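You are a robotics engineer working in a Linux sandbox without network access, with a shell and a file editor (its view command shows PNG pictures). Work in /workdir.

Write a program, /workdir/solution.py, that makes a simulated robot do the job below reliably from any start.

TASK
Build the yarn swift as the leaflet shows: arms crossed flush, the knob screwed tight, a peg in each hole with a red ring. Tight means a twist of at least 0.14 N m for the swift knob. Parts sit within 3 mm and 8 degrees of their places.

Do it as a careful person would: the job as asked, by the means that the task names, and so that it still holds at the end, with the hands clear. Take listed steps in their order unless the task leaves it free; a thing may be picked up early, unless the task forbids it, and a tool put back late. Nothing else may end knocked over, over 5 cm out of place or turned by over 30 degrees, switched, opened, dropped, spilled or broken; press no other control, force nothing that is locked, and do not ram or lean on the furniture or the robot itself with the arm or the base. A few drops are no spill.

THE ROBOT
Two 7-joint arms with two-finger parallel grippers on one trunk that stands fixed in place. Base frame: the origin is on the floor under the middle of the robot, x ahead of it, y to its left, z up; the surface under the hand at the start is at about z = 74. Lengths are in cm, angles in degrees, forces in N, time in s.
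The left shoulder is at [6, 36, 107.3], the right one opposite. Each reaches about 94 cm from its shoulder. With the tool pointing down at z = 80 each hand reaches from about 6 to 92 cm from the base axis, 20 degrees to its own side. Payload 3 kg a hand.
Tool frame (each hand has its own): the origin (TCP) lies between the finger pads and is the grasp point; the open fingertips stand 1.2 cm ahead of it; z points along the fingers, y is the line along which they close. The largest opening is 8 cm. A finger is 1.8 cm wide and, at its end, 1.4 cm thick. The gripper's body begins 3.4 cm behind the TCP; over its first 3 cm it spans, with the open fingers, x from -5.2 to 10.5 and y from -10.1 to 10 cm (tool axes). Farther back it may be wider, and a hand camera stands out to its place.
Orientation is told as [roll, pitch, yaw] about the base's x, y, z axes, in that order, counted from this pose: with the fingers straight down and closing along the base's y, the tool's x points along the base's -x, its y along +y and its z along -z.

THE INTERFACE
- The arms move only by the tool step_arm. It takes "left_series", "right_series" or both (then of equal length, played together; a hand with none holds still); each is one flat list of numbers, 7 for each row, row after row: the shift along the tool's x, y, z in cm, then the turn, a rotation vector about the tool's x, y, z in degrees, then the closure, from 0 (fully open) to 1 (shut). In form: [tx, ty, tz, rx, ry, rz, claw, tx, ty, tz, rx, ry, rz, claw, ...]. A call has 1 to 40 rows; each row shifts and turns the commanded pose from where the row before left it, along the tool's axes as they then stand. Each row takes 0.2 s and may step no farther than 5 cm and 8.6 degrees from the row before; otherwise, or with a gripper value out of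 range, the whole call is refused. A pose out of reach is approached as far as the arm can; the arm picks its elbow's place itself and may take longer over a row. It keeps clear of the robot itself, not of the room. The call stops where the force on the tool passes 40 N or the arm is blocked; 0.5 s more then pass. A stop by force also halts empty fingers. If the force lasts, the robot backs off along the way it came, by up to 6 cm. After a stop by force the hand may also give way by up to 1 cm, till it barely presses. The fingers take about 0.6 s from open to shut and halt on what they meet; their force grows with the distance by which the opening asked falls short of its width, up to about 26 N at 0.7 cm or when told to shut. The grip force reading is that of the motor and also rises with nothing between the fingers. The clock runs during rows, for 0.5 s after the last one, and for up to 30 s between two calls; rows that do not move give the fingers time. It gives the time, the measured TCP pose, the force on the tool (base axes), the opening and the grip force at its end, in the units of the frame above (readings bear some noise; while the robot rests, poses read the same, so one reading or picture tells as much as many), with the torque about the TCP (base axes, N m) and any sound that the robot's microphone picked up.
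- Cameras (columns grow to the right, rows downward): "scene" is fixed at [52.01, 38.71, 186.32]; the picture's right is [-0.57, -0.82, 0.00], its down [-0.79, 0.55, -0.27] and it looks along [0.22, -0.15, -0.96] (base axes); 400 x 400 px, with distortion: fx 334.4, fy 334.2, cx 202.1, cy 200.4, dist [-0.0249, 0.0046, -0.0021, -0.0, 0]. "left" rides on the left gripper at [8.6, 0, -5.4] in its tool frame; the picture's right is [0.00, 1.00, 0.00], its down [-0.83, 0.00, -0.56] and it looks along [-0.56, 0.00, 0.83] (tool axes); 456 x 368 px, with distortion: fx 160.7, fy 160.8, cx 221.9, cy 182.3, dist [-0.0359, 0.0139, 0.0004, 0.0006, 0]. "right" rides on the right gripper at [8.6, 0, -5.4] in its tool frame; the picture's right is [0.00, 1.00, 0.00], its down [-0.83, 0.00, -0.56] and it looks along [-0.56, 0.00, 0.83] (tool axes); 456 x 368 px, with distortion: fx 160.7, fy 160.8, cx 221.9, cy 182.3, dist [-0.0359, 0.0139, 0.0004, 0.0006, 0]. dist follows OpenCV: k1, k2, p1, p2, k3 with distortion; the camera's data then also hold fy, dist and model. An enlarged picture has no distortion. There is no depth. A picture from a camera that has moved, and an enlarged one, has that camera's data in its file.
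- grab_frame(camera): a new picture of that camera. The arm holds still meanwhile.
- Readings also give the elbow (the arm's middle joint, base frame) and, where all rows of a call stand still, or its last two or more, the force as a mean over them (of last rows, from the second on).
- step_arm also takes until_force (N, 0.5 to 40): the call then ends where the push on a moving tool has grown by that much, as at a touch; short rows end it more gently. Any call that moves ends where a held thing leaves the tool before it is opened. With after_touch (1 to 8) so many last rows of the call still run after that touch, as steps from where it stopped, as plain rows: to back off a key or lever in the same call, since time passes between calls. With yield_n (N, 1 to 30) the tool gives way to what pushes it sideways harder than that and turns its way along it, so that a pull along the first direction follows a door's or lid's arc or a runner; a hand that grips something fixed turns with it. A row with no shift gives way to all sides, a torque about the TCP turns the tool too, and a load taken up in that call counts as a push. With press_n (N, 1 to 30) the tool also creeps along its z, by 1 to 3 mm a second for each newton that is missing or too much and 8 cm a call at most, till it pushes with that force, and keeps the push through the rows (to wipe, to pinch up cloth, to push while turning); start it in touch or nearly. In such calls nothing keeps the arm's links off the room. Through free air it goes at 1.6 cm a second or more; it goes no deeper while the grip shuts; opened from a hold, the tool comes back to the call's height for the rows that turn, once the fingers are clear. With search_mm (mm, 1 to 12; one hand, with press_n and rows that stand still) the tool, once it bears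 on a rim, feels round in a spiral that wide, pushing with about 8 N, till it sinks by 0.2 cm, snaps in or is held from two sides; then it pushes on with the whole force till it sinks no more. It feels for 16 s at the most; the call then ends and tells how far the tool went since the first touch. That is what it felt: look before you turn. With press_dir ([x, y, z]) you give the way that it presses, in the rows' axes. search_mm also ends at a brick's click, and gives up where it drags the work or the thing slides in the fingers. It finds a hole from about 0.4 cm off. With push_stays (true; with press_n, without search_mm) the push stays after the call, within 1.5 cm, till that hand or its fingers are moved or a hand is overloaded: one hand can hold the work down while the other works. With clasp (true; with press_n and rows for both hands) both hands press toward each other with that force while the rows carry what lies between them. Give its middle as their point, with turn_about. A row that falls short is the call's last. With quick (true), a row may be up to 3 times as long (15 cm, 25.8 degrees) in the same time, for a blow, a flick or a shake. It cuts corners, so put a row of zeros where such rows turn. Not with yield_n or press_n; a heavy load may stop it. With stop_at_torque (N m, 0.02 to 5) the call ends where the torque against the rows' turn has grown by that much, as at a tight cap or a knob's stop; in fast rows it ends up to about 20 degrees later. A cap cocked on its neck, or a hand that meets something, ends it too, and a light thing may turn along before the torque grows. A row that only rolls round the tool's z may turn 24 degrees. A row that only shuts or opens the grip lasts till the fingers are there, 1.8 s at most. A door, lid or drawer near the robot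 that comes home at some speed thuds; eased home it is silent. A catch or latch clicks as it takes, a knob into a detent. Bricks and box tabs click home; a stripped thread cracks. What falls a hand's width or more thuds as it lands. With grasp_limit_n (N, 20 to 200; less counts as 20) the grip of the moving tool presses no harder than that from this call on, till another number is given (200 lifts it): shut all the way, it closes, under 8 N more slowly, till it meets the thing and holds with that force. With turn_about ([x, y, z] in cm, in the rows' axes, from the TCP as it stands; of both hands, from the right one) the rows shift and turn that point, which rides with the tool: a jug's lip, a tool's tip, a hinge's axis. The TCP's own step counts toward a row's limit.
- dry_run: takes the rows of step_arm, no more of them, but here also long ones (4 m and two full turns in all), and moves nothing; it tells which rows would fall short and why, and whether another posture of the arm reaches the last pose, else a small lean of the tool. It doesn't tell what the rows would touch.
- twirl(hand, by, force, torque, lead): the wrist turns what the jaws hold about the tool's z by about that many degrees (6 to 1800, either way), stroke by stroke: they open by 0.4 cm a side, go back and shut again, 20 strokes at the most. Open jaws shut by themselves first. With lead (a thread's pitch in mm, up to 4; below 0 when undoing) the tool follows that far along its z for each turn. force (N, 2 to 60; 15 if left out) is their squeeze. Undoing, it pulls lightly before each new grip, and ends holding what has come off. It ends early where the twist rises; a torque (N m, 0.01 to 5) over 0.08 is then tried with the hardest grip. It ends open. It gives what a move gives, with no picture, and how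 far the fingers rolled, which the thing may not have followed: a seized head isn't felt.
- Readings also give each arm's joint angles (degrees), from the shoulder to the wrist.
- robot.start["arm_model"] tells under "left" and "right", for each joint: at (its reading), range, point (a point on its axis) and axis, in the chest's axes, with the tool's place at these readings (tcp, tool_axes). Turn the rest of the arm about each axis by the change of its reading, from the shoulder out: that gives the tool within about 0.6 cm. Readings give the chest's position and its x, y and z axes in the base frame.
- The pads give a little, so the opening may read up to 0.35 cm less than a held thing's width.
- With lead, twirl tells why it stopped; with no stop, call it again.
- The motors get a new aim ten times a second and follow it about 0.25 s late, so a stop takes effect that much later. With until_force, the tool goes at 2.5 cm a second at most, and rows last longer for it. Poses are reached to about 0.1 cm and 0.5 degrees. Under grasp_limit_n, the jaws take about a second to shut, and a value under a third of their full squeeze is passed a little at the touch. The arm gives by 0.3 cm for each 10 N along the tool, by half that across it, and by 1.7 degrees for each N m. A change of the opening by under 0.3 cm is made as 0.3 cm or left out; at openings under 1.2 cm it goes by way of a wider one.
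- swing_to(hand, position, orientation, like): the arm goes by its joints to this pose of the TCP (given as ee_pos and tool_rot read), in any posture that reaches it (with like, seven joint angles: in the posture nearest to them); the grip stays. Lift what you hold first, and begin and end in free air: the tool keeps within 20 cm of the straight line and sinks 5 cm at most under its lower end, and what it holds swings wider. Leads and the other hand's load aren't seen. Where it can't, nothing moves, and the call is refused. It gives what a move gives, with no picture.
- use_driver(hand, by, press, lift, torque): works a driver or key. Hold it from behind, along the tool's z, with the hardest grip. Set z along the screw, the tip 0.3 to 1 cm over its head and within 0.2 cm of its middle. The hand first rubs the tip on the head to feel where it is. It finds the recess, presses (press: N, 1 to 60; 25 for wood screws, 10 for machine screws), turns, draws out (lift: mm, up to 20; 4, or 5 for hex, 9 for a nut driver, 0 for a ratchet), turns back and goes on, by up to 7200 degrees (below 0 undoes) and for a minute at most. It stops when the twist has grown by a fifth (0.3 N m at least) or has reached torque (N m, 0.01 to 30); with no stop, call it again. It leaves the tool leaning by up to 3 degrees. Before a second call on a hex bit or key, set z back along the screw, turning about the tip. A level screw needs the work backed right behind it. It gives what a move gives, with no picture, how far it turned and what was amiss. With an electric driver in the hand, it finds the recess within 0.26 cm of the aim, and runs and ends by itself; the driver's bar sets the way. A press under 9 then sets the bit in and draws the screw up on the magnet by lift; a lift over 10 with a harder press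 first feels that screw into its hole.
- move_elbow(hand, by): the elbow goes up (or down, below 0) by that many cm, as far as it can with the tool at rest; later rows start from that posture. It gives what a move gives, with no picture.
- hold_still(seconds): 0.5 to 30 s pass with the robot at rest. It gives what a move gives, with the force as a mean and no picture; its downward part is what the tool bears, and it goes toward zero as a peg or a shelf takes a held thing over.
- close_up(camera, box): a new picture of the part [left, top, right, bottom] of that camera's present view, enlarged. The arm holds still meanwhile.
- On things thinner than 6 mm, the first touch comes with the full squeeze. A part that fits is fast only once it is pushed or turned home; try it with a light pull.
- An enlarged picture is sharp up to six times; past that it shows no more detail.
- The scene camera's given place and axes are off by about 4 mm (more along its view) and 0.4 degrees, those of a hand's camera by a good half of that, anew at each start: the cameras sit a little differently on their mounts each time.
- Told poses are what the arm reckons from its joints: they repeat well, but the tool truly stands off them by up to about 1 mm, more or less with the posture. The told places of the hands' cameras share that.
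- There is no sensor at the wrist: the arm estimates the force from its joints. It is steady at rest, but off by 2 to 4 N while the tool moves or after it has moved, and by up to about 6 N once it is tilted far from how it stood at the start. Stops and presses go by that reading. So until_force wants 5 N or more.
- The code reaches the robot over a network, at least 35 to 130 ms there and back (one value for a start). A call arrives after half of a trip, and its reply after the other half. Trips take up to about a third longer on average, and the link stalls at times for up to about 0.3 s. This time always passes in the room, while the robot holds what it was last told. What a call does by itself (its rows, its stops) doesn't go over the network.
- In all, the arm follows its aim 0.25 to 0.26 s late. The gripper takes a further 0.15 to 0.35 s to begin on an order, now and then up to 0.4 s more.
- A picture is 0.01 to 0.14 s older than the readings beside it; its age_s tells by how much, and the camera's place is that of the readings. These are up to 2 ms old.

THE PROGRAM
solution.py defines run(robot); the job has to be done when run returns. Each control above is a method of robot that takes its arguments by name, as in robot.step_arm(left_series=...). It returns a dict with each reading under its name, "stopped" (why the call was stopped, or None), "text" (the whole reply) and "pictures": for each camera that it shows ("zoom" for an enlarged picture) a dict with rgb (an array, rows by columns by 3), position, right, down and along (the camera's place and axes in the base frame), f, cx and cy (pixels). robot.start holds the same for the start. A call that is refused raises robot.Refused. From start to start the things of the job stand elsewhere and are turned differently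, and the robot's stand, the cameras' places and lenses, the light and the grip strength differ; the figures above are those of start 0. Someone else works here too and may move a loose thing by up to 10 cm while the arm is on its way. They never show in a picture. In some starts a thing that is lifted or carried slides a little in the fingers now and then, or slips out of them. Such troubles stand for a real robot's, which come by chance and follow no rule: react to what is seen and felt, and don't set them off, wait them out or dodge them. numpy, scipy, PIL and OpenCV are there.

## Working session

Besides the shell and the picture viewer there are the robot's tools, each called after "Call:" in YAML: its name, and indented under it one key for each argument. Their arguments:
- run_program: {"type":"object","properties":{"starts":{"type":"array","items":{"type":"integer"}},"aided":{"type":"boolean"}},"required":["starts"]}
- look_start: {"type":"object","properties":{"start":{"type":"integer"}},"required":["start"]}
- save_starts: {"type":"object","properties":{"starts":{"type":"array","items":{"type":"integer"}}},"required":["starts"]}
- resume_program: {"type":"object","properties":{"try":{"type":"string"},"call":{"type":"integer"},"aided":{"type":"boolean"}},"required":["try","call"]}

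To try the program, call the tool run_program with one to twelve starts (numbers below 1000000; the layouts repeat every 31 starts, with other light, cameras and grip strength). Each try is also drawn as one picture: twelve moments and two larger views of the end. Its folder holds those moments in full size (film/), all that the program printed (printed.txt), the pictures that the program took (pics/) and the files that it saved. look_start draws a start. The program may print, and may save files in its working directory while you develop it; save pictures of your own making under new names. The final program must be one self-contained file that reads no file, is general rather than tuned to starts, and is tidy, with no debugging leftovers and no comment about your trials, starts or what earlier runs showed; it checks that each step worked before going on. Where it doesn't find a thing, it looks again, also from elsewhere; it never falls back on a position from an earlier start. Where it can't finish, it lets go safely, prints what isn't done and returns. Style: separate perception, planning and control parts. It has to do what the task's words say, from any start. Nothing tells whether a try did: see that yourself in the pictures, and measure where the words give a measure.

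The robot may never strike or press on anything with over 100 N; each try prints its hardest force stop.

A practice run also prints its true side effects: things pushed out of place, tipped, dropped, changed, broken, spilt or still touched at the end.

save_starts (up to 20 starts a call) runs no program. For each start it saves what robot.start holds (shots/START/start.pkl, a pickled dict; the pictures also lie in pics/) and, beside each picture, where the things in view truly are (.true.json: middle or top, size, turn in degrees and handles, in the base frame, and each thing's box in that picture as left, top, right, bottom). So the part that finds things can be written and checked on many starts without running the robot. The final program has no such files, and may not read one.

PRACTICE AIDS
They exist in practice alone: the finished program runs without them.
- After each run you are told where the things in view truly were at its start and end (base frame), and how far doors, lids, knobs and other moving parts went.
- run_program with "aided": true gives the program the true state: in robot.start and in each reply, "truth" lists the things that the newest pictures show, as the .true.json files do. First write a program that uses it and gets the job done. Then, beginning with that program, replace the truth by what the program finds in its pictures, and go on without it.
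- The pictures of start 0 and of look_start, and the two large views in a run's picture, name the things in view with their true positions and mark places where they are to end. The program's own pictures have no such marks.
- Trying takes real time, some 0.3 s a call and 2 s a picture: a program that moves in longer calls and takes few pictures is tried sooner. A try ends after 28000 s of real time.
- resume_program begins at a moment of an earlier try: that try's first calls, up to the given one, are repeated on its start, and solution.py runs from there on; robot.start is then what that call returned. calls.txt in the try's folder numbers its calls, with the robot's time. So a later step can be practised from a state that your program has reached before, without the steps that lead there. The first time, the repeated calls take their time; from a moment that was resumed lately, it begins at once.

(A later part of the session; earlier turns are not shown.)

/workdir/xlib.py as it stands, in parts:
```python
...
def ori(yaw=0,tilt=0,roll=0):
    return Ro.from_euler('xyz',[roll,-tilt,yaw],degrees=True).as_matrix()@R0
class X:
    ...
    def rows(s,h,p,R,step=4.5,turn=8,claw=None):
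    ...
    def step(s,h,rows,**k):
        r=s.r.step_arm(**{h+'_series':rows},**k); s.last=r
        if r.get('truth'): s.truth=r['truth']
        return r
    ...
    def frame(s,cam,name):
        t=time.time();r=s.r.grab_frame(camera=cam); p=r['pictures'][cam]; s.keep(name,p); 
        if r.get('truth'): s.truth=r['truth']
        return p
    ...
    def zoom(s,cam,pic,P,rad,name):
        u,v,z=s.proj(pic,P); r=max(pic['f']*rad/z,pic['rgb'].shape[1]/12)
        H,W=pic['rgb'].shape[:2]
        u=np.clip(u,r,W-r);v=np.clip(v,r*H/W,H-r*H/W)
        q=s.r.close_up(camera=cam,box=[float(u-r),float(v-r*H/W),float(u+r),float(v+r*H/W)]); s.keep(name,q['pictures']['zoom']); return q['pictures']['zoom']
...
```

Call:
run_program:
  starts: [115,116,117,118,119,120,121,122,123]
  aided: true

```text
start 115: the program ran to its end; ended at 8 s after 8 calls; force stops 0; side effects: none; picture: runs/014_start115/film.png
truly, at the start (base frame, cm): swift foot middle [65.6, 1.2, 78.2], turned 172.0 degrees; bearing ring middle [90.3, -11.1, 74.5], turned 175.0 degrees; lower swift arm middle [74.8, 24.8, 75.0], turned 33.0 degrees; upper swift arm middle [81.9, 53.0, 75.0], turned 173.0 degrees; skein peg middle [76.0, -11.0, 79.9], turned -90.0 degrees; skein peg middle [76.0, -16.0, 79.9], turned -90.0 degrees; skein peg middle [76.0, -21.0, 79.9], turned -90.0 degrees; skein peg middle [76.0, -26.0, 79.9], turned -90.0 degrees; swift knob middle [79.7, -1.4, 75.3], turned 159.0 degrees
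truly, at the end (base frame, cm): swift foot middle [65.6, 1.2, 78.2], turned 172.0 degrees; bearing ring middle [90.3, -11.1, 74.5], turned 175.0 degrees; lower swift arm middle [74.8, 24.8, 75.0], turned 33.0 degrees; upper swift arm middle [81.9, 53.0, 75.0], turned 173.0 degrees; skein peg middle [76.0, -11.0, 79.9], turned -90.0 degrees; skein peg middle [76.0, -16.0, 79.9], turned -90.0 degrees; skein peg middle [76.0, -21.0, 79.9], turned -90.0 degrees; skein peg middle [76.0, -26.0, 79.9], turned -90.0 degrees; swift knob middle [79.7, -1.4, 75.3], turned 159.0 degrees

start 116: the program ran to its end; ended at 8 s after 8 calls; force stops 0; side effects: none; picture: runs/014_start116/film.png
truly, at the start (base frame, cm): swift foot middle [74.3, 12.0, 78.2], turned 145.0 degrees; bearing ring middle [74.6, -2.3, 74.5], turned -180.0 degrees; lower swift arm middle [83.5, 29.7, 75.0], turned 7.0 degrees; upper swift arm middle [80.7, 52.1, 75.0], turned -18.0 degrees; skein peg middle [81.0, -11.0, 79.9], turned -90.0 degrees; skein peg middle [81.0, -16.0, 79.9], turned -90.0 degrees; skein peg middle [81.0, -21.0, 79.9], turned -90.0 degrees; skein peg middle [81.0, -26.0, 79.9], turned -90.0 degrees; swift knob middle [64.0, -13.8, 75.3], turned -45.0 degrees
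truly, at the end (base frame, cm): swift foot middle [74.3, 12.0, 78.2], turned 145.0 degrees; bearing ring middle [74.6, -2.3, 74.5], turned -180.0 degrees; lower swift arm middle [83.5, 29.7, 75.0], turned 7.0 degrees; upper swift arm middle [80.7, 52.1, 75.0], turned -18.0 degrees; skein peg middle [81.0, -11.0, 79.9], turned -90.0 degrees; skein peg middle [81.0, -16.0, 79.9], turned -90.0 degrees; skein peg middle [81.0, -21.0, 79.9], turned -90.0 degrees; skein peg middle [81.0, -26.0, 79.9], turned -90.0 degrees; swift knob middle [64.0, -13.8, 75.3], turned -45.0 degrees

start 117: the program ran to its end; ended at 9 s after 8 calls; force stops 0; side effects: none; picture: runs/014_start117/film.png
truly, at the start (base frame, cm): swift foot middle [84.1, 12.6, 78.2], turned -158.0 degrees; bearing ring middle [65.2, -7.8, 74.5], turned -89.0 degrees; lower swift arm middle [77.5, 33.9, 75.0], turned -13.0 degrees; upper swift arm middle [82.4, 53.8, 75.0], turned -8.0 degrees; skein peg middle [81.0, -11.0, 79.9], turned -90.0 degrees; skein peg middle [81.0, -16.0, 79.9], turned -90.0 degrees; skein peg middle [81.0, -21.0, 79.9], turned -90.0 degrees; skein peg middle [81.0, -26.0, 79.9], turned -90.0 degrees; swift knob middle [77.8, -4.4, 75.3], turned 134.0 degrees
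truly, at the end (base frame, cm): swift foot middle [84.1, 12.6, 78.2], turned -158.0 degrees; bearing ring middle [65.2, -7.8, 74.5], turned -89.0 degrees; lower swift arm middle [77.5, 33.9, 75.0], turned -13.0 degrees; upper swift arm middle [82.4, 53.8, 75.0], turned -8.0 degrees; skein peg middle [81.0, -11.0, 79.9], turned -90.0 degrees; skein peg middle [81.0, -16.0, 79.9], turned -90.0 degrees; skein peg middle [81.0, -21.0, 79.9], turned -90.0 degrees; skein peg middle [81.0, -26.0, 79.9], turned -90.0 degrees; swift knob middle [77.8, -4.4, 75.3], turned 134.0 degrees

start 118: the program ran to its end; ended at 9 s after 8 calls; force stops 0; side effects: none; picture: runs/014_start118/film.png
truly, at the start (base frame, cm): swift foot middle [82.8, 32.6, 78.2], turned -38.0 degrees; bearing ring middle [89.3, 16.9, 74.5], turned -115.0 degrees; lower swift arm middle [76.0, 49.4, 75.0], turned 174.0 degrees; upper swift arm middle [78.3, 69.7, 75.0], turned -159.0 degrees; skein peg middle [76.0, -1.0, 79.9], turned -90.0 degrees; skein peg middle [76.0, -6.0, 79.9], turned -90.0 degrees; skein peg middle [76.0, -11.0, 79.9], turned -90.0 degrees; skein peg middle [76.0, -16.0, 79.9], turned -90.0 degrees; swift knob middle [66.5, -14.9, 75.3], turned 158.0 degrees
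truly, at the end (base frame, cm): swift foot middle [82.8, 32.6, 78.2], turned -38.0 degrees; bearing ring middle [89.3, 16.9, 74.5], turned -115.0 degrees; lower swift arm middle [76.0, 49.4, 75.0], turned 174.0 degrees; upper swift arm middle [78.3, 69.7, 75.0], turned -159.0 degrees; skein peg middle [76.0, -1.0, 79.9], turned -90.0 degrees; skein peg middle [76.0, -6.0, 79.9], turned -90.0 degrees; skein peg middle [76.0, -11.0, 79.9], turned -90.0 degrees; skein peg middle [76.0, -16.0, 79.9], turned -90.0 degrees; swift knob middle [66.5, -14.9, 75.3], turned 158.0 degrees

start 119: the program ran to its end; ended at 9 s after 8 calls; force stops 0; side effects: none; picture: runs/014_start119/film.png
truly, at the start (base frame, cm): swift foot middle [73.2, 7.3, 78.2], turned 28.0 degrees; bearing ring middle [83.6, -25.9, 74.5], turned 139.0 degrees; lower swift arm middle [81.4, 30.0, 75.0], turned 175.0 degrees; upper swift arm middle [81.1, 49.6, 75.0], turned -175.0 degrees; skein peg middle [76.0, -11.0, 79.9], turned -90.0 degrees; skein peg middle [76.0, -16.0, 79.9], turned -90.0 degrees; skein peg middle [76.0, -21.0, 79.9], turned -90.0 degrees; skein peg middle [76.0, -26.0, 79.9], turned -90.0 degrees; swift knob middle [62.2, -10.0, 75.3], turned -70.0 degrees
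truly, at the end (base frame, cm): swift foot middle [73.2, 7.3, 78.2], turned 28.0 degrees; bearing ring middle [83.6, -25.9, 74.5], turned 139.0 degrees; lower swift arm middle [81.4, 30.0, 75.0], turned 175.0 degrees; upper swift arm middle [81.1, 49.6, 75.0], turned -175.0 degrees; skein peg middle [76.0, -11.0, 79.9], turned -90.0 degrees; skein peg middle [76.0, -16.0, 79.9], turned -90.0 degrees; skein peg middle [76.0, -21.0, 79.9], turned -90.0 degrees; skein peg middle [76.0, -26.0, 79.9], turned -90.0 degrees; swift knob middle [62.2, -10.0, 75.3], turned -70.0 degrees

start 120: the program ran to its end; ended at 11 s after 8 calls; force stops 0; side effects: none; picture: runs/014_start120/film.png
truly, at the start (base frame, cm): swift foot middle [78.9, 11.5, 78.2], turned -49.0 degrees; bearing ring middle [63.6, -12.4, 74.5], turned 91.0 degrees; lower swift arm middle [72.1, 39.8, 75.0], turned 28.0 degrees; upper swift arm middle [81.2, 57.5, 75.0], turned 9.0 degrees; skein peg middle [76.0, -6.0, 79.9], turned -90.0 degrees; skein peg middle [76.0, -11.0, 79.9], turned -90.0 degrees; skein peg middle [76.0, -16.0, 79.9], turned -90.0 degrees; skein peg middle [76.0, -21.0, 79.9], turned -90.0 degrees; swift knob middle [60.1, 0.1, 75.3], turned -148.0 degrees
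truly, at the end (base frame, cm): swift foot middle [78.9, 11.5, 78.2], turned -49.0 degrees; bearing ring middle [63.6, -12.4, 74.5], turned 91.0 degrees; lower swift arm middle [72.1, 39.8, 75.0], turned 28.0 degrees; upper swift arm middle [81.2, 57.5, 75.0], turned 9.0 degrees; skein peg middle [76.0, -6.0, 79.9], turned -90.0 degrees; skein peg middle [76.0, -11.0, 79.9], turned -90.0 degrees; skein peg middle [76.0, -16.0, 79.9], turned -90.0 degrees; skein peg middle [76.0, -21.0, 79.9], turned -90.0 degrees; swift knob middle [60.1, 0.1, 75.3], turned -148.0 degrees

start 121: the program ran to its end; ended at 8 s after 8 calls; force stops 0; side effects: none; picture: runs/014_start121/film.png
truly, at the start (base frame, cm): swift foot middle [71.4, 21.0, 78.2], turned -89.0 degrees; bearing ring middle [86.0, 20.3, 74.5], turned -23.0 degrees; lower swift arm middle [78.3, 41.6, 75.0], turned 14.0 degrees; upper swift arm middle [78.4, 57.7, 75.0], turned 5.0 degrees; skein peg middle [76.0, -6.0, 79.9], turned -90.0 degrees; skein peg middle [76.0, -11.0, 79.9], turned -90.0 degrees; skein peg middle [76.0, -16.0, 79.9], turned -90.0 degrees; skein peg middle [76.0, -21.0, 79.9], turned -90.0 degrees; swift knob middle [75.1, -31.4, 75.3], turned 37.0 degrees
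truly, at the end (base frame, cm): swift foot middle [71.4, 21.0, 78.2], turned -89.0 degrees; bearing ring middle [86.0, 20.3, 74.5], turned -23.0 degrees; lower swift arm middle [78.3, 41.6, 75.0], turned 14.0 degrees; upper swift arm middle [78.4, 57.7, 75.0], turned 5.0 degrees; skein peg middle [76.0, -6.0, 79.9], turned -90.0 degrees; skein peg middle [76.0, -11.0, 79.9], turned -90.0 degrees; skein peg middle [76.0, -16.0, 79.9], turned -90.0 degrees; skein peg middle [76.0, -21.0, 79.9], turned -90.0 degrees; swift knob middle [75.1, -31.4, 75.3], turned 37.0 degrees

start 122: the program ran to its end; ended at 8 s after 8 calls; force stops 0; side effects: none; picture: runs/014_start122/film.png
truly, at the start (base frame, cm): swift foot middle [78.9, 23.5, 78.2], turned -179.0 degrees; bearing ring middle [77.6, 8.1, 74.5], turned -48.0 degrees; lower swift arm middle [75.9, 39.4, 75.0], turned -172.0 degrees; upper swift arm middle [80.2, 58.0, 75.0], turned 153.0 degrees; skein peg middle [76.0, -1.0, 79.9], turned -90.0 degrees; skein peg middle [76.0, -6.0, 79.9], turned -90.0 degrees; skein peg middle [76.0, -11.0, 79.9], turned -90.0 degrees; skein peg middle [76.0, -16.0, 79.9], turned -90.0 degrees; swift knob middle [86.1, -4.2, 75.3], turned -14.0 degrees
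truly, at the end (base frame, cm): swift foot middle [78.9, 23.5, 78.2], turned -179.0 degrees; bearing ring middle [77.6, 8.1, 74.5], turned -48.0 degrees; lower swift arm middle [75.9, 39.4, 75.0], turned -172.0 degrees; upper swift arm middle [80.2, 58.0, 75.0], turned 153.0 degrees; skein peg middle [76.0, -1.0, 79.9], turned -90.0 degrees; skein peg middle [76.0, -6.0, 79.9], turned -90.0 degrees; skein peg middle [76.0, -11.0, 79.9], turned -90.0 degrees; skein peg middle [76.0, -16.0, 79.9], turned -90.0 degrees; swift knob middle [86.1, -4.2, 75.3], turned -14.0 degrees

start 123: the program ran to its end; ended at 9 s after 8 calls; force stops 0; side effects: none; picture: runs/014_start123/film.png
truly, at the start (base frame, cm): swift foot middle [81.5, 10.8, 78.2], turned 16.0 degrees; bearing ring middle [59.1, -27.5, 74.5], turned 58.0 degrees; lower swift arm middle [74.0, 26.1, 75.0], turned -4.0 degrees; upper swift arm middle [77.6, 44.9, 75.0], turned -29.0 degrees; skein peg middle [76.0, -21.0, 79.9], turned -90.0 degrees; skein peg middle [76.0, -26.0, 79.9], turned -90.0 degrees; skein peg middle [76.0, -31.0, 79.9], turned -90.0 degrees; skein peg middle [76.0, -36.0, 79.9], turned -90.0 degrees; swift knob middle [64.7, -12.0, 75.3], turned 22.0 degrees
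truly, at the end (base frame, cm): swift foot middle [81.5, 10.8, 78.2], turned 16.0 degrees; bearing ring middle [59.1, -27.5, 74.5], turned 58.0 degrees; lower swift arm middle [74.0, 26.1, 75.0], turned -4.0 degrees; upper swift arm middle [77.6, 44.9, 75.0], turned -29.0 degrees; skein peg middle [76.0, -21.0, 79.9], turned -90.0 degrees; skein peg middle [76.0, -26.0, 79.9], turned -90.0 degrees; skein peg middle [76.0, -31.0, 79.9], turned -90.0 degrees; skein peg middle [76.0, -36.0, 79.9], turned -90.0 degrees; swift knob middle [64.7, -12.0, 75.3], turned 22.0 degrees
```

```bash
cd /workdir; python mont.py /tmp/m1.png 4 456 runs/012_start93/s[0-3].png runs/013_start108/s[0-3].png runs/014_start115/s[0-3].png; cat mont.py; python -c "
import pickle
t=pickle.load(open('runs/013_start108/truth.pkl','rb'))
for x in t: print(x)
p=pickle.load(open('runs/013_start108/s0.pkl','rb'))
print({k:v for k,v in p.items() if k not in ('rgb','state')})
print(p['state'].keys())
"
```

```text
import sys,cv2,numpy as np
# usage: mont.py out cols width files...
out,cols,w=sys.argv[1],int(sys.argv[2]),int(sys.argv[3])
ims=[]
for f in sys.argv[4:]:
    i=cv2.imread(f if f.endswith('.png') else f+'.png')
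    if i is None: print('missing',f); continue
    i=cv2.resize(i,(w,int(i.shape[0]*w/i.shape[1])),interpolation=cv2.INTER_CUBIC if w>i.shape[1] else cv2.INTER_AREA)
    cv2.putText(i,'/'.join(f.split('/')[-2:])[-40:],(3,12),0,0.4,(0,255,255),1); ims.append(i)
h=max(i.shape[0] for i in ims)
ims=[cv2.copyMakeBorder(i,0,h-i.shape[0],0,0,0) for i in ims]
while len(ims)%cols: ims.append(np.zeros_like(ims[0]))
cv2.imwrite(out,np.vstack([np.hstack(ims[r:r+cols]) for r in range(0,len(ims),cols)]))
{'name': 'swift foot', 'centre': [82.2, 23.9, 78.2], 'size': [16.0, 16.0, 8.4], 'yaw': 42.0, 'tilt': 0, 'foot_top_z': [74.0, 82.4]}
{'name': 'bearing ring', 'centre': [61.6, 8.5, 74.5], 'size': [3.0, 3.0, 1.0], 'yaw': -84.0, 'tilt': 0, 'foot_top_z': [74.0, 75.0]}
{'name': 'lower swift arm', 'centre': [74.9, 45.8, 75.0], 'size': [35.0, 3.4, 2.0], 'yaw': 22.0, 'tilt': 0, 'foot_top_z': [74.0, 76.0]}
{'name': 'upper swift arm', 'centre': [84.9, 65.2, 75.0], 'size': [35.0, 3.4, 2.0], 'yaw': 2.0, 'tilt': 0, 'foot_top_z': [74.0, 76.0]}
{'name': 'skein peg', 'centre': [76.0, -1.0, 79.9], 'size': [1.7, 1.7, 10.8], 'yaw': -90.0, 'tilt': 0, 'foot_top_z': [74.5, 85.3]}
{'name': 'skein peg', 'centre': [76.0, -6.0, 79.9], 'size': [1.7, 1.7, 10.8], 'yaw': -90.0, 'tilt': 0, 'foot_top_z': [74.5, 85.3]}
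{'name': 'skein peg', 'centre': [76.0, -11.0, 79.9], 'size': [1.7, 1.7, 10.8], 'yaw': -90.0, 'tilt': 0, 'foot_top_z': [74.5, 85.3]}
{'name': 'skein peg', 'centre': [76.0, -16.0, 79.9], 'size': [1.7, 1.7, 10.8], 'yaw': -90.0, 'tilt': 0, 'foot_top_z': [74.5, 85.3]}
{'name': 'swift knob', 'centre': [82.4, -1.6, 75.3], 'size': [3.4, 3.4, 2.6], 'yaw': -44.0, 'tilt': 0, 'foot_top_z': [74.0, 76.6]}
{'position': array([ 52.67,  53.95, 107.11]), 'right': array([-0.0059,  1.    ,  0.0031]), 'down': array([0.7412, 0.0023, 0.6713]), 'along': array([ 0.6713,  0.0063, -0.7412]), 'f': 160.7, 'cx': 221.9, 'cy': 182.3, 'fy': 160.8, 'dist': array([-0.0359,  0.0139,  0.0004,  0.0006,  0.    ]), 'model': 'radial', 'age_s': 0.023}
dict_keys(['stopped', 'text', 'time_s', 'left_ee_pos', 'left_tool_rot', 'left_contact_force', 'left_wrist_torque', 'left_width', 'left_gripper_force', 'left_joint angles', 'left_elbow', 'right_ee_pos', 'right_tool_rot', 'right_contact_force', 'right_wrist_torque', 'right_width', 'right_gripper_force', 'right_joint angles', 'right_elbow', "left joints allow a turn about the tool's z of", "right joints allow a turn about the tool's z of", 'chest position', 'chest axes', 'truth'])
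```

View /tmp/m1.png

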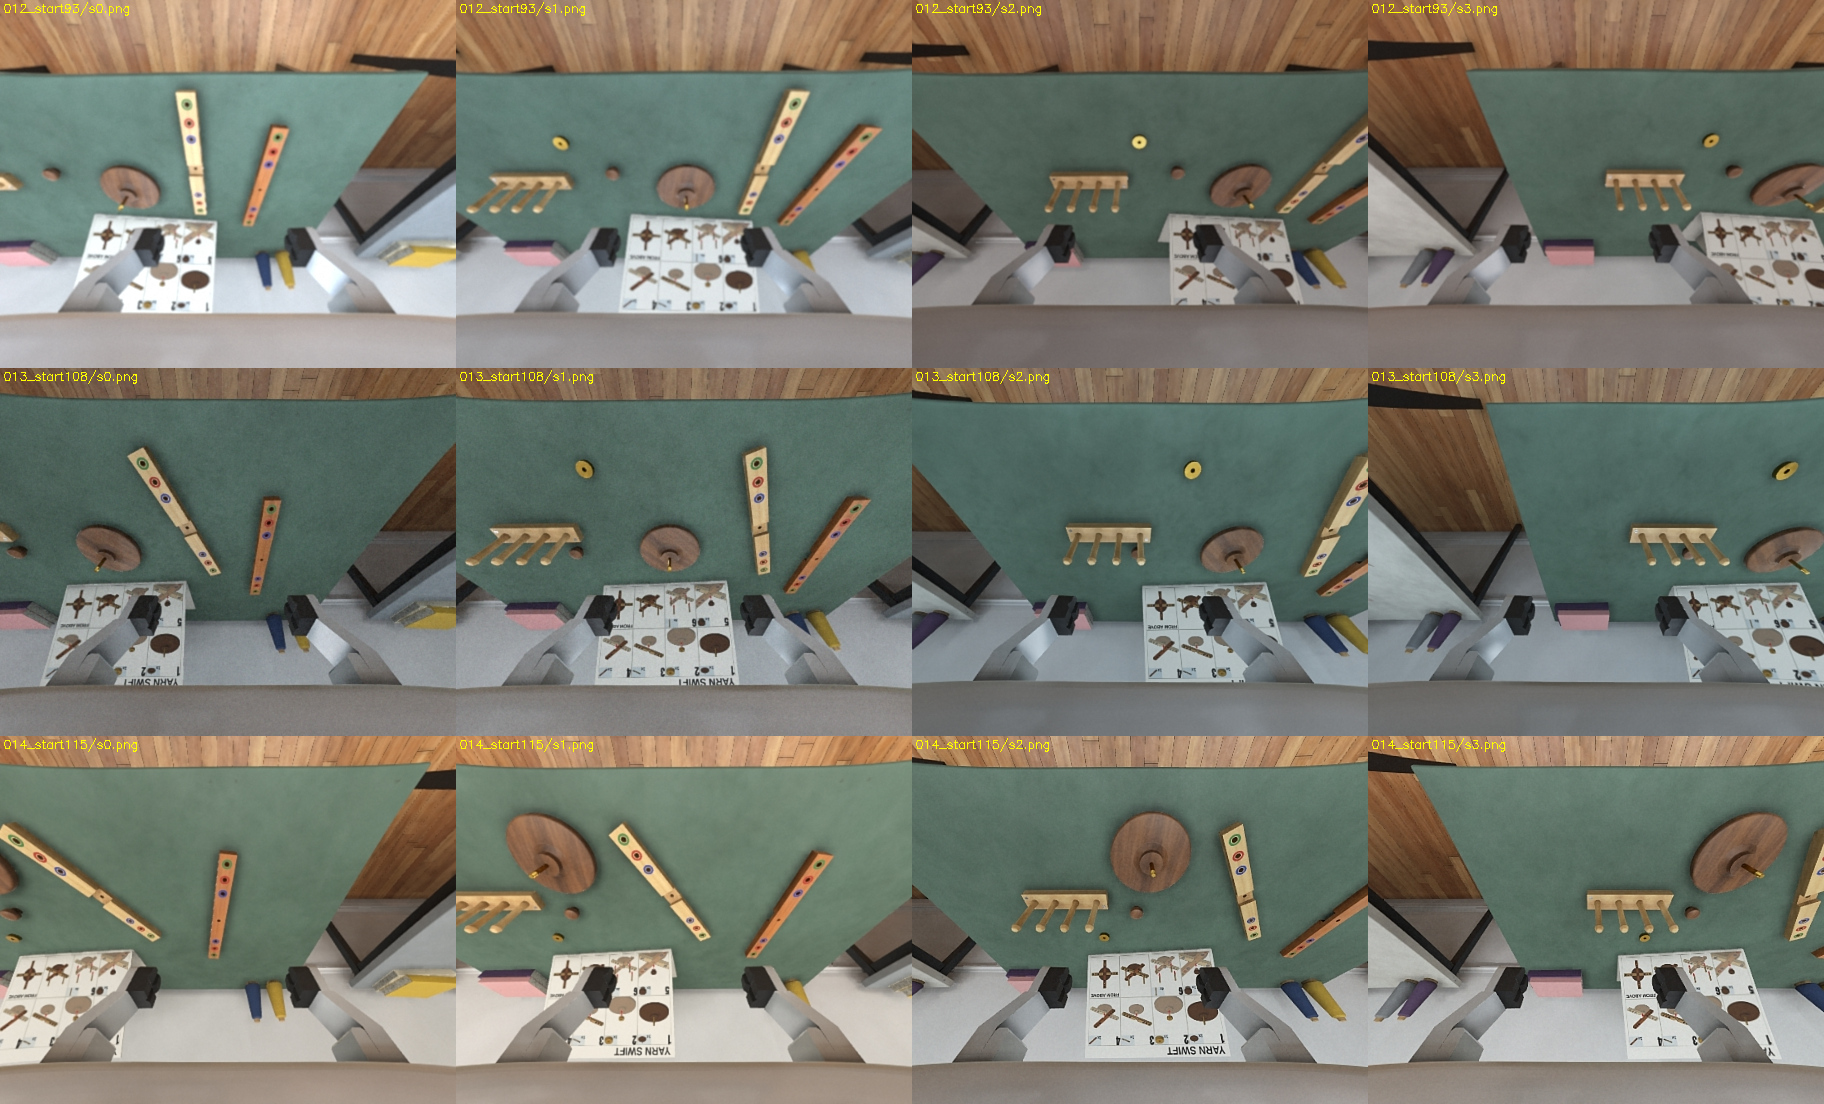

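```bash
cd /workdir; ls runs/004_start3/*.png runs/005_start3/*.png runs/006_start3/*.png runs/007_start3/*.png runs/011_start3/*.png | xargs -n 30 | sed 's/runs\///g; s/_start3//g'; python mont.py /tmp/m1.png 4 456 $(ls runs/004_start3/a*.png | sort -V | head -16)
```

```text
004/a0.png 004/a1.png 004/a10.png 004/a11.png 004/a12.png 004/a13.png 004/a14.png 004/a2.png 004/a3.png 004/a4.png 004/a5.png 004/a6.png 004/a7.png 004/a8.png 004/a9.png 004/film.png 005/a0.png 005/a1.png 005/a2.png 005/a3.png 005/film.png 005/s.png 006/a0.png 006/a1.png 006/a10.png 006/a11.png 006/a2.png 006/a3.png 006/a4.png 006/a5.png
006/a6.png 006/a7.png 006/a8.png 006/a9.png 006/film.png 006/s.png 007/a0.png 007/a1.png 007/b0.png 007/b1.png 007/b2.png 007/c0.png 007/c1.png 007/c2.png 007/film.png 007/s.png 011/a0.png 011/a1.png 011/b0.png 011/b1.png 011/c0.png 011/c1.png 011/d0.png 011/d1.png 011/e0.png 011/e1.png 011/f0.png 011/f1.png 011/film.png 011/g0.png
011/g1.png 011/h0.png 011/h1.png 011/i0.png 011/i1.png 011/j0.png 011/j1.png 011/s.png
```

View /tmp/m1.png

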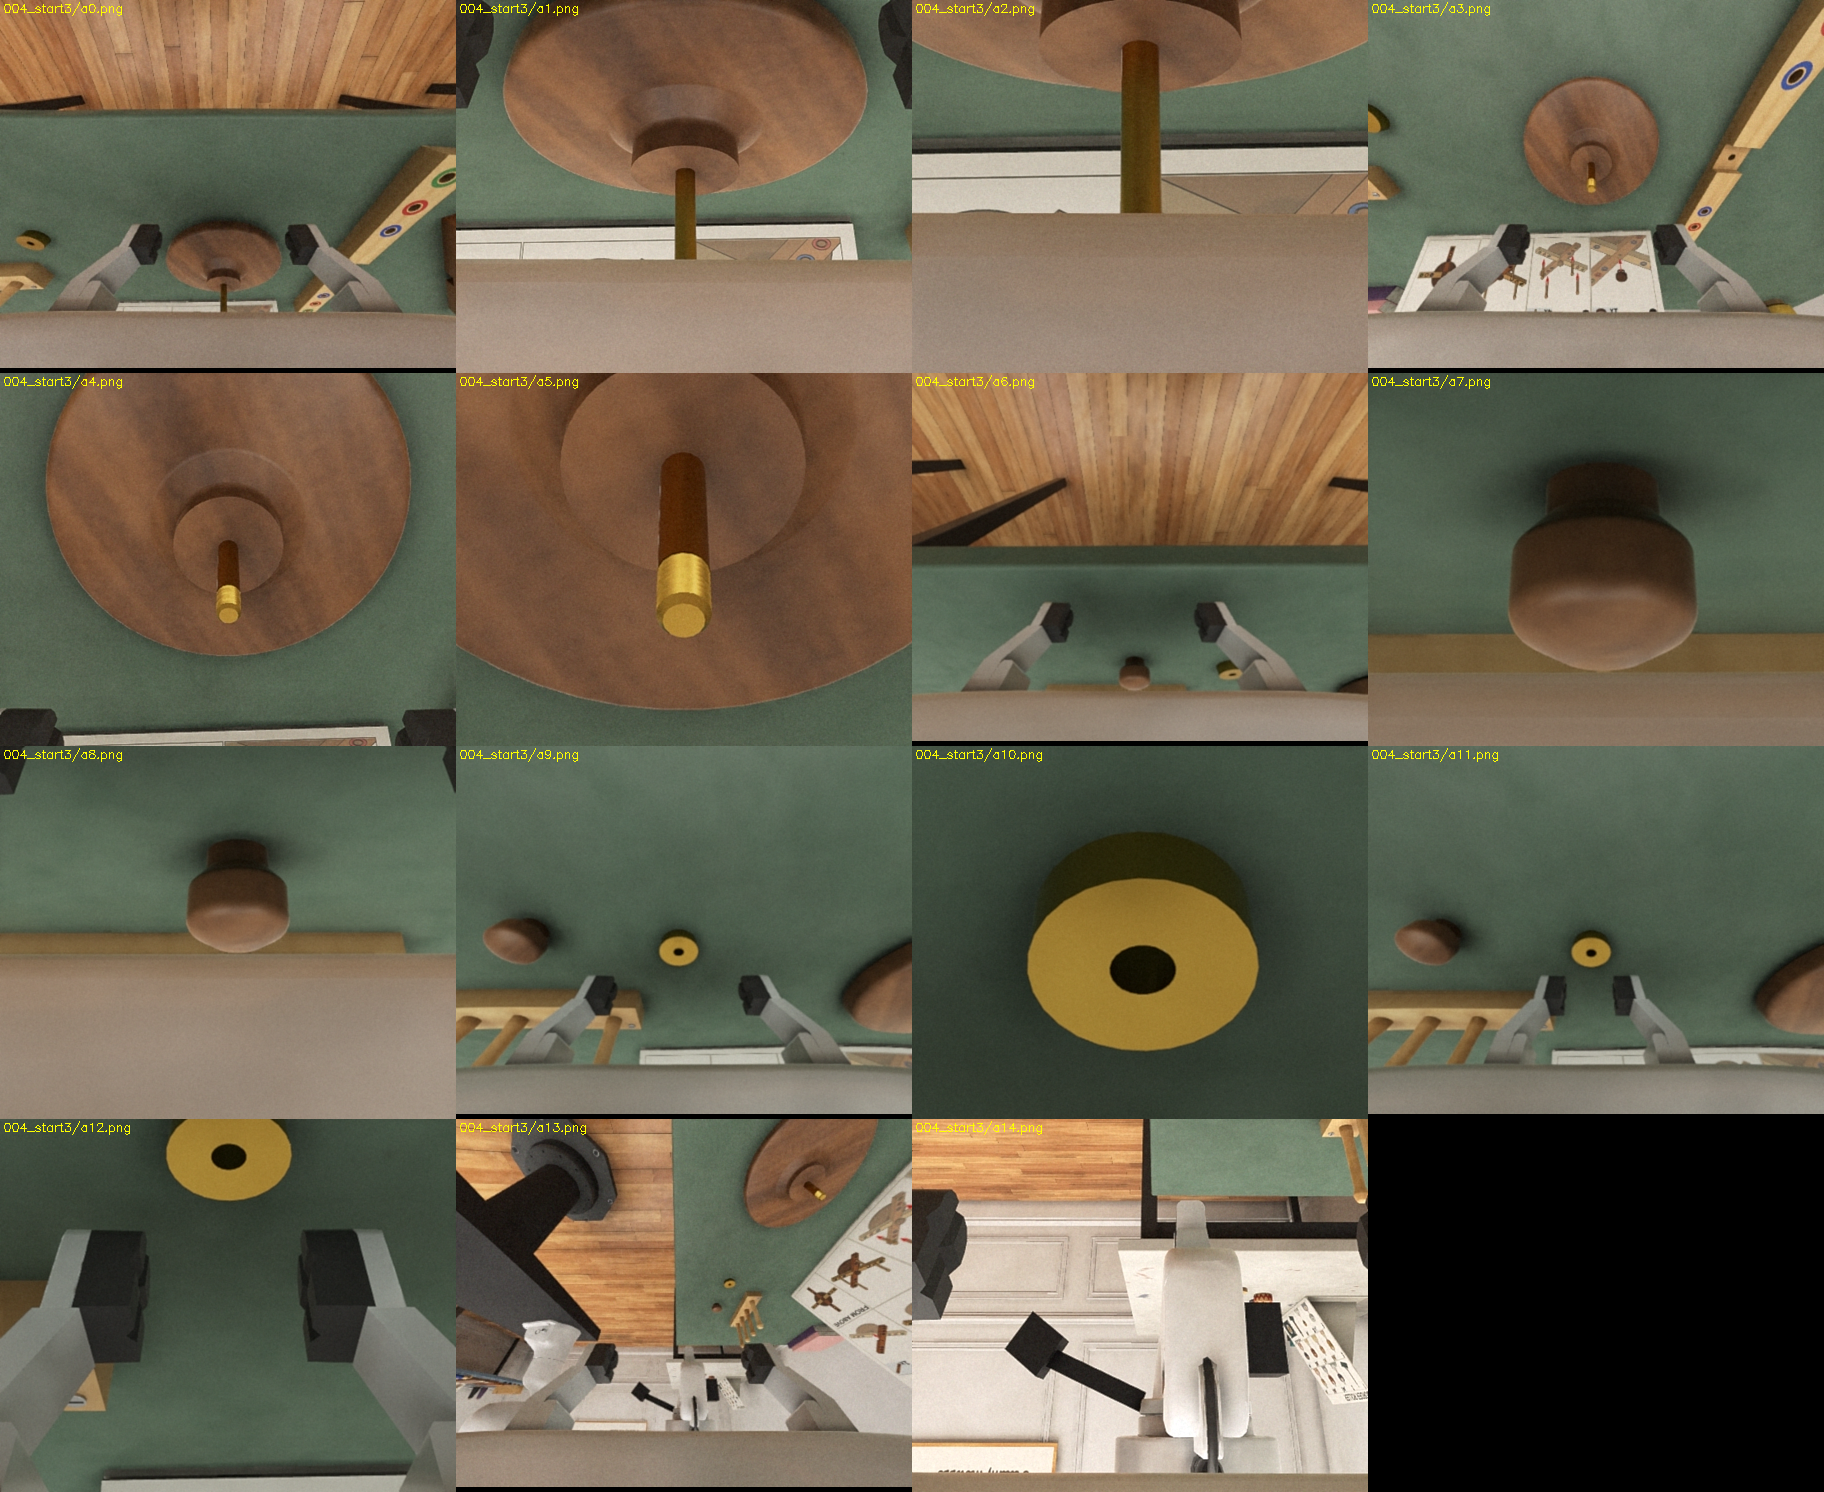

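```bash
cd /workdir; python mont.py /tmp/m1.png 5 380 runs/005_start3/a{0,1,2,3}.png $(ls runs/006_start3/a*.png | sort -V) runs/007_start3/{a0,a1,b0,c2}.png;  python mont.py /tmp/m2.png 5 380 runs/011_start3/{a,b,c,d,e,f,g,h,i,j}[01].png
```

```text
(no output)
```

View /tmp/m1.png

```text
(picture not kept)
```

View /tmp/m2.png

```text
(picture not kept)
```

```bash
cd /workdir; python -c "
import pickle
for t in pickle.load(open('runs/012_start96/truth.pkl','rb')): print(t['name'],t['centre'],t['yaw'])
p=pickle.load(open('runs/004_start3/a5.pkl','rb'))
print({k:v for k,v in p.items() if k not in ('rgb','state')})
p=pickle.load(open('runs/004_start3/a3.pkl','rb'))
print({k:v for k,v in p.items() if k not in ('rgb','state')}); print({k:v for k,v in p['state'].items() if k not in('truth','text')})
"; cat e8.py | head -50
```

```text
swift foot [76.6, 20.9, 78.2] 26.0
bearing ring [72.4, -4.3, 74.5] -37.0
lower swift arm [77.1, 38.7, 75.0] -4.0
upper swift arm [81.3, 59.3, 75.0] -141.0
skein peg [81.0, -11.0, 79.9] -90.0
skein peg [81.0, -16.0, 79.9] -90.0
skein peg [81.0, -21.0, 79.9] -90.0
skein peg [81.0, -26.0, 79.9] -90.0
swift knob [71.0, -15.8, 75.3] 123.0
{'position': array([68.03, 20.8 , 93.29]), 'right': array([ 1.5e-03,  1.0e+00, -1.0e-04]), 'down': array([ 0.8259, -0.0012,  0.5638]), 'along': array([ 0.5638, -0.0009, -0.8259]), 'f': 961.5, 'cx': 220.1, 'cy': 203.9, 'age_s': 0.029}
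{'position': array([68.06, 20.79, 93.27]), 'right': array([ 1.5e-03,  1.0e+00, -2.0e-04]), 'down': array([ 0.8269, -0.0011,  0.5623]), 'along': array([ 0.5623, -0.001 , -0.8269]), 'f': 160.7, 'cx': 221.9, 'cy': 182.3, 'fy': 160.8, 'dist': array([-0.0359,  0.0139,  0.0004,  0.0006,  0.    ]), 'model': 'radial', 'age_s': 0.049}
{'stopped': None, 'time_s': 3.6, 'left_ee_pos': [76.62, 20.85, 87.94], 'left_tool_rot': [0.0, 0.0, -0.1], 'left_contact_force': [-1.5, -0.4, -0.3], 'left_wrist_torque': [0.01, -0.06, -0.06], 'left_width': 8.0, 'left_gripper_force': 0.0, 'left_joint angles': [6.7, 43.3, 6.9, 83.2, -5.8, 53.9, 15.1], 'left_elbow': [33.3, 31.82, 124.7], 'right_ee_pos': [59.87, -15.68, 100.43], 'right_tool_rot': [0.0, -0.1, 0.1], 'right_contact_force': [0.9, -0.4, 0.5], 'right_wrist_torque': [0.13, 0.13, 0.1], 'right_width': 8.0, 'right_gripper_force': 0.0, 'right_joint angles': [15.8, 8.7, 5.0, 117.7, -1.0, 53.5, 21.3], 'right_elbow': [18.2, -31.79, 137.29], "left joints allow a turn about the tool's z of": [240.0, -120.0], 'chest position': [0.01, 0.01, 107.3], 'chest axes': [[1.0, 0.0, 0.0], [0.0, 1.0, 0.0], [0.0, 0.0, 1.0]]}
def run(robot):
    x=X(robot); x.claw['left']=1-5/8; x.claw['right']=1-5/8
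    def tr():
        x.frame('scene','s'); print('   ',[(t['name'][:8],t['centre'],t['yaw'],t['tilt']) for t in x.truth if 'leaf' not in t['name']])
    def show(r,tag=''): x.last=r; print(tag,r['right_ee_pos'],r['right_tool_rot'],r['right_contact_force'],r['right_wrist_torque'],r['right_width'],[l for l in r['text'].split('\n') if not l.startswith(('left','chest','right'))])
    h='right'
    x.move(h,[66.2,10.1,95],ori(0)); x.move(h,[66.2,10.1,95],ori(0))
    x.move(h,[66,-21,95],ori(0)); tr()
    T={t['name']:t for t in x.truth}
    x.move(h,[68,-21,90],ori(0))
    p=x.frame(h,'a0'); x.zoom(h,p,[81,-21,80],8,'a1')
    x.grip(h,3.2)
    for k,(py,arm,sg) in enumerate([(-26,'lower',1),(-21,'upper',1)]):
        x.move(h,[81,py,90],ori(0)); x.move(h,[81,py,88],ori(0))
        p=x.frame(h,'b%d'%k); x.zoom(h,p,[81,py,84.4],3,'c%d'%k)
        x.move(h,[81,py,82.6],ori(0),step=1)
        x.grip(h,0)
        for i in range(3): x.move(h,[81,py,83.2+i*0.8],ori(0),step=1)
        x.move(h,[81,py,95],ori(0))
        p=x.frame(h,'d%d'%k); x.zoom(h,p,[81,py,91],6,'e%d'%k);x.zoom(h,p,[81,py,87.5],2,'f%d'%k)
        tr(); T={t['name']:t for t in x.truth}
        a=T[arm+' swift arm']; d=np.array([np.cos(np.radians(a['yaw'])),np.sin(np.radians(a['yaw']))])
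        if d[1]>0: d=-d
        H=np.array(a['centre'][:2])+12.5*d
        x.move(h,[H[0],H[1],95],ori(0));x.move(h,[H[0],H[1],90.5],ori(0),step=2)
        p=x.frame(h,'g%d'%k); x.zoom(h,p,[H[0],H[1],81.5],2,'h%d'%k)
        x.move(h,[H[0],H[1],87],ori(0),step=0.3,until_force=6); tr()
        p=x.frame(h,'i%d'%k); x.zoom(h,p,[H[0],H[1],81.5],2,'j%d'%k)
        x.grip(h,3.2); x.move(h,[H[0],H[1],96],ori(0)); tr()
```

```bash
cd /workdir; cat > e10.py <<'EOF'
def run(robot):
    x=X(robot); n=[0]
    F=np.array([76.6,20.9]); RING=np.array([72.4,-4.3]); KN=np.array([71.0,-15.8])
    def go(h,p,R):
        r=x.rows(h,p,R)
        while len(r)>39*7: 
            x.step(h,r[:39*7]); r=x.rows(h,p,R)
        x.step(h,r+[0,0,0,0,0,0,x.claw[h]]*1); x.last=robot.hold_still(seconds=0.5)
    def shots(h,tag,targets):
        p=x.frame(h,'%s_%s%d_full'%(h,tag,n[0]))
        for i,(P,rad) in enumerate(targets): x.zoom(h,p,P,rad,'%s_%s%d_z%d'%(h,tag,n[0],i))
        n[0]+=1
    h='left'
    go('right',[55,-35,103],ori(0))
    for yaw,z,back in [(0,90,0),(0,100,0),(-80,100,0),(-80,90,0),(-150,90,0),(70,90,0),(0,90,-5)]:
        R=ori(yaw); p=np.r_[F,z]-R[:,0]*back*-1*-1
        go(h,np.r_[F,z]+R[:,0]*back if back else np.r_[F,z],R); shots(h,'foot',[(np.r_[F,76],10),(np.r_[F,80],3)])
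    for c,yaw,tag in [((77.1,38.7),-4,'lower'),((81.3,59.3),39,'upper')]:
        d=np.array([np.cos(np.radians(yaw)),np.sin(np.radians(yaw))]); c=np.array(c)
        go(h,np.r_[c-3*d,92],ori(yaw)); go(h,np.r_[c-3*d,84],ori(yaw)); shots(h,tag,[(np.r_[c,75.5],3),(np.r_[c-12*d,76],7),(np.r_[c+12*d,76],7)])
        go(h,np.r_[c,92],ori(yaw)); go(h,np.r_[c,92],ori(yaw-90)); shots(h,tag,[(np.r_[c,75.5],3),(np.r_[c-12*d,76],7),(np.r_[c+12*d,76],7)])
    go(h,[55,45,103],ori(0))
    h='right'
    for P,tag,z,rad in [(RING,'ring',74.7,2.5),(KN,'knob',75.3,2.5)]:
        for yaw,zz in [(0,80),(0,90),(-60,90),(70,90)]:
            go(h,np.r_[P,90],ori(yaw)); go(h,np.r_[P,zz],ori(yaw)); shots(h,tag,[(np.r_[P,z],rad)])
    go(h,[66,-15.8,90],ori(0)); go(h,[66,-15.8,78],ori(0)); shots(h,'knob',[(np.r_[KN,75.3],2.5)])
    go(h,[66,-15.8,90],ori(0))
    for yaw,p in [(0,[81,-21,88]),(0,[76,-21,90]),(60,[81,-26,88]),(0,[70,-26,88])]:
        go(h,p,ori(yaw)); y=p[1]; shots(h,'peg',[([81,y,84.4],2),([81,y,77],2),([81,y,80],7)])
    go(h,[70,-20,95],ori(0))
    for yaw,z in [(60,92),(60,100),(120,92),(0,92)]:
        P=F+np.array([-6,-7]); go(h,np.r_[P,z],ori(yaw)); shots(h,'foot',[(np.r_[F,76],10),(np.r_[F,80],3)])
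EOF
cat xlib.py e10.py > solution.py
```

```text
(no output)
```

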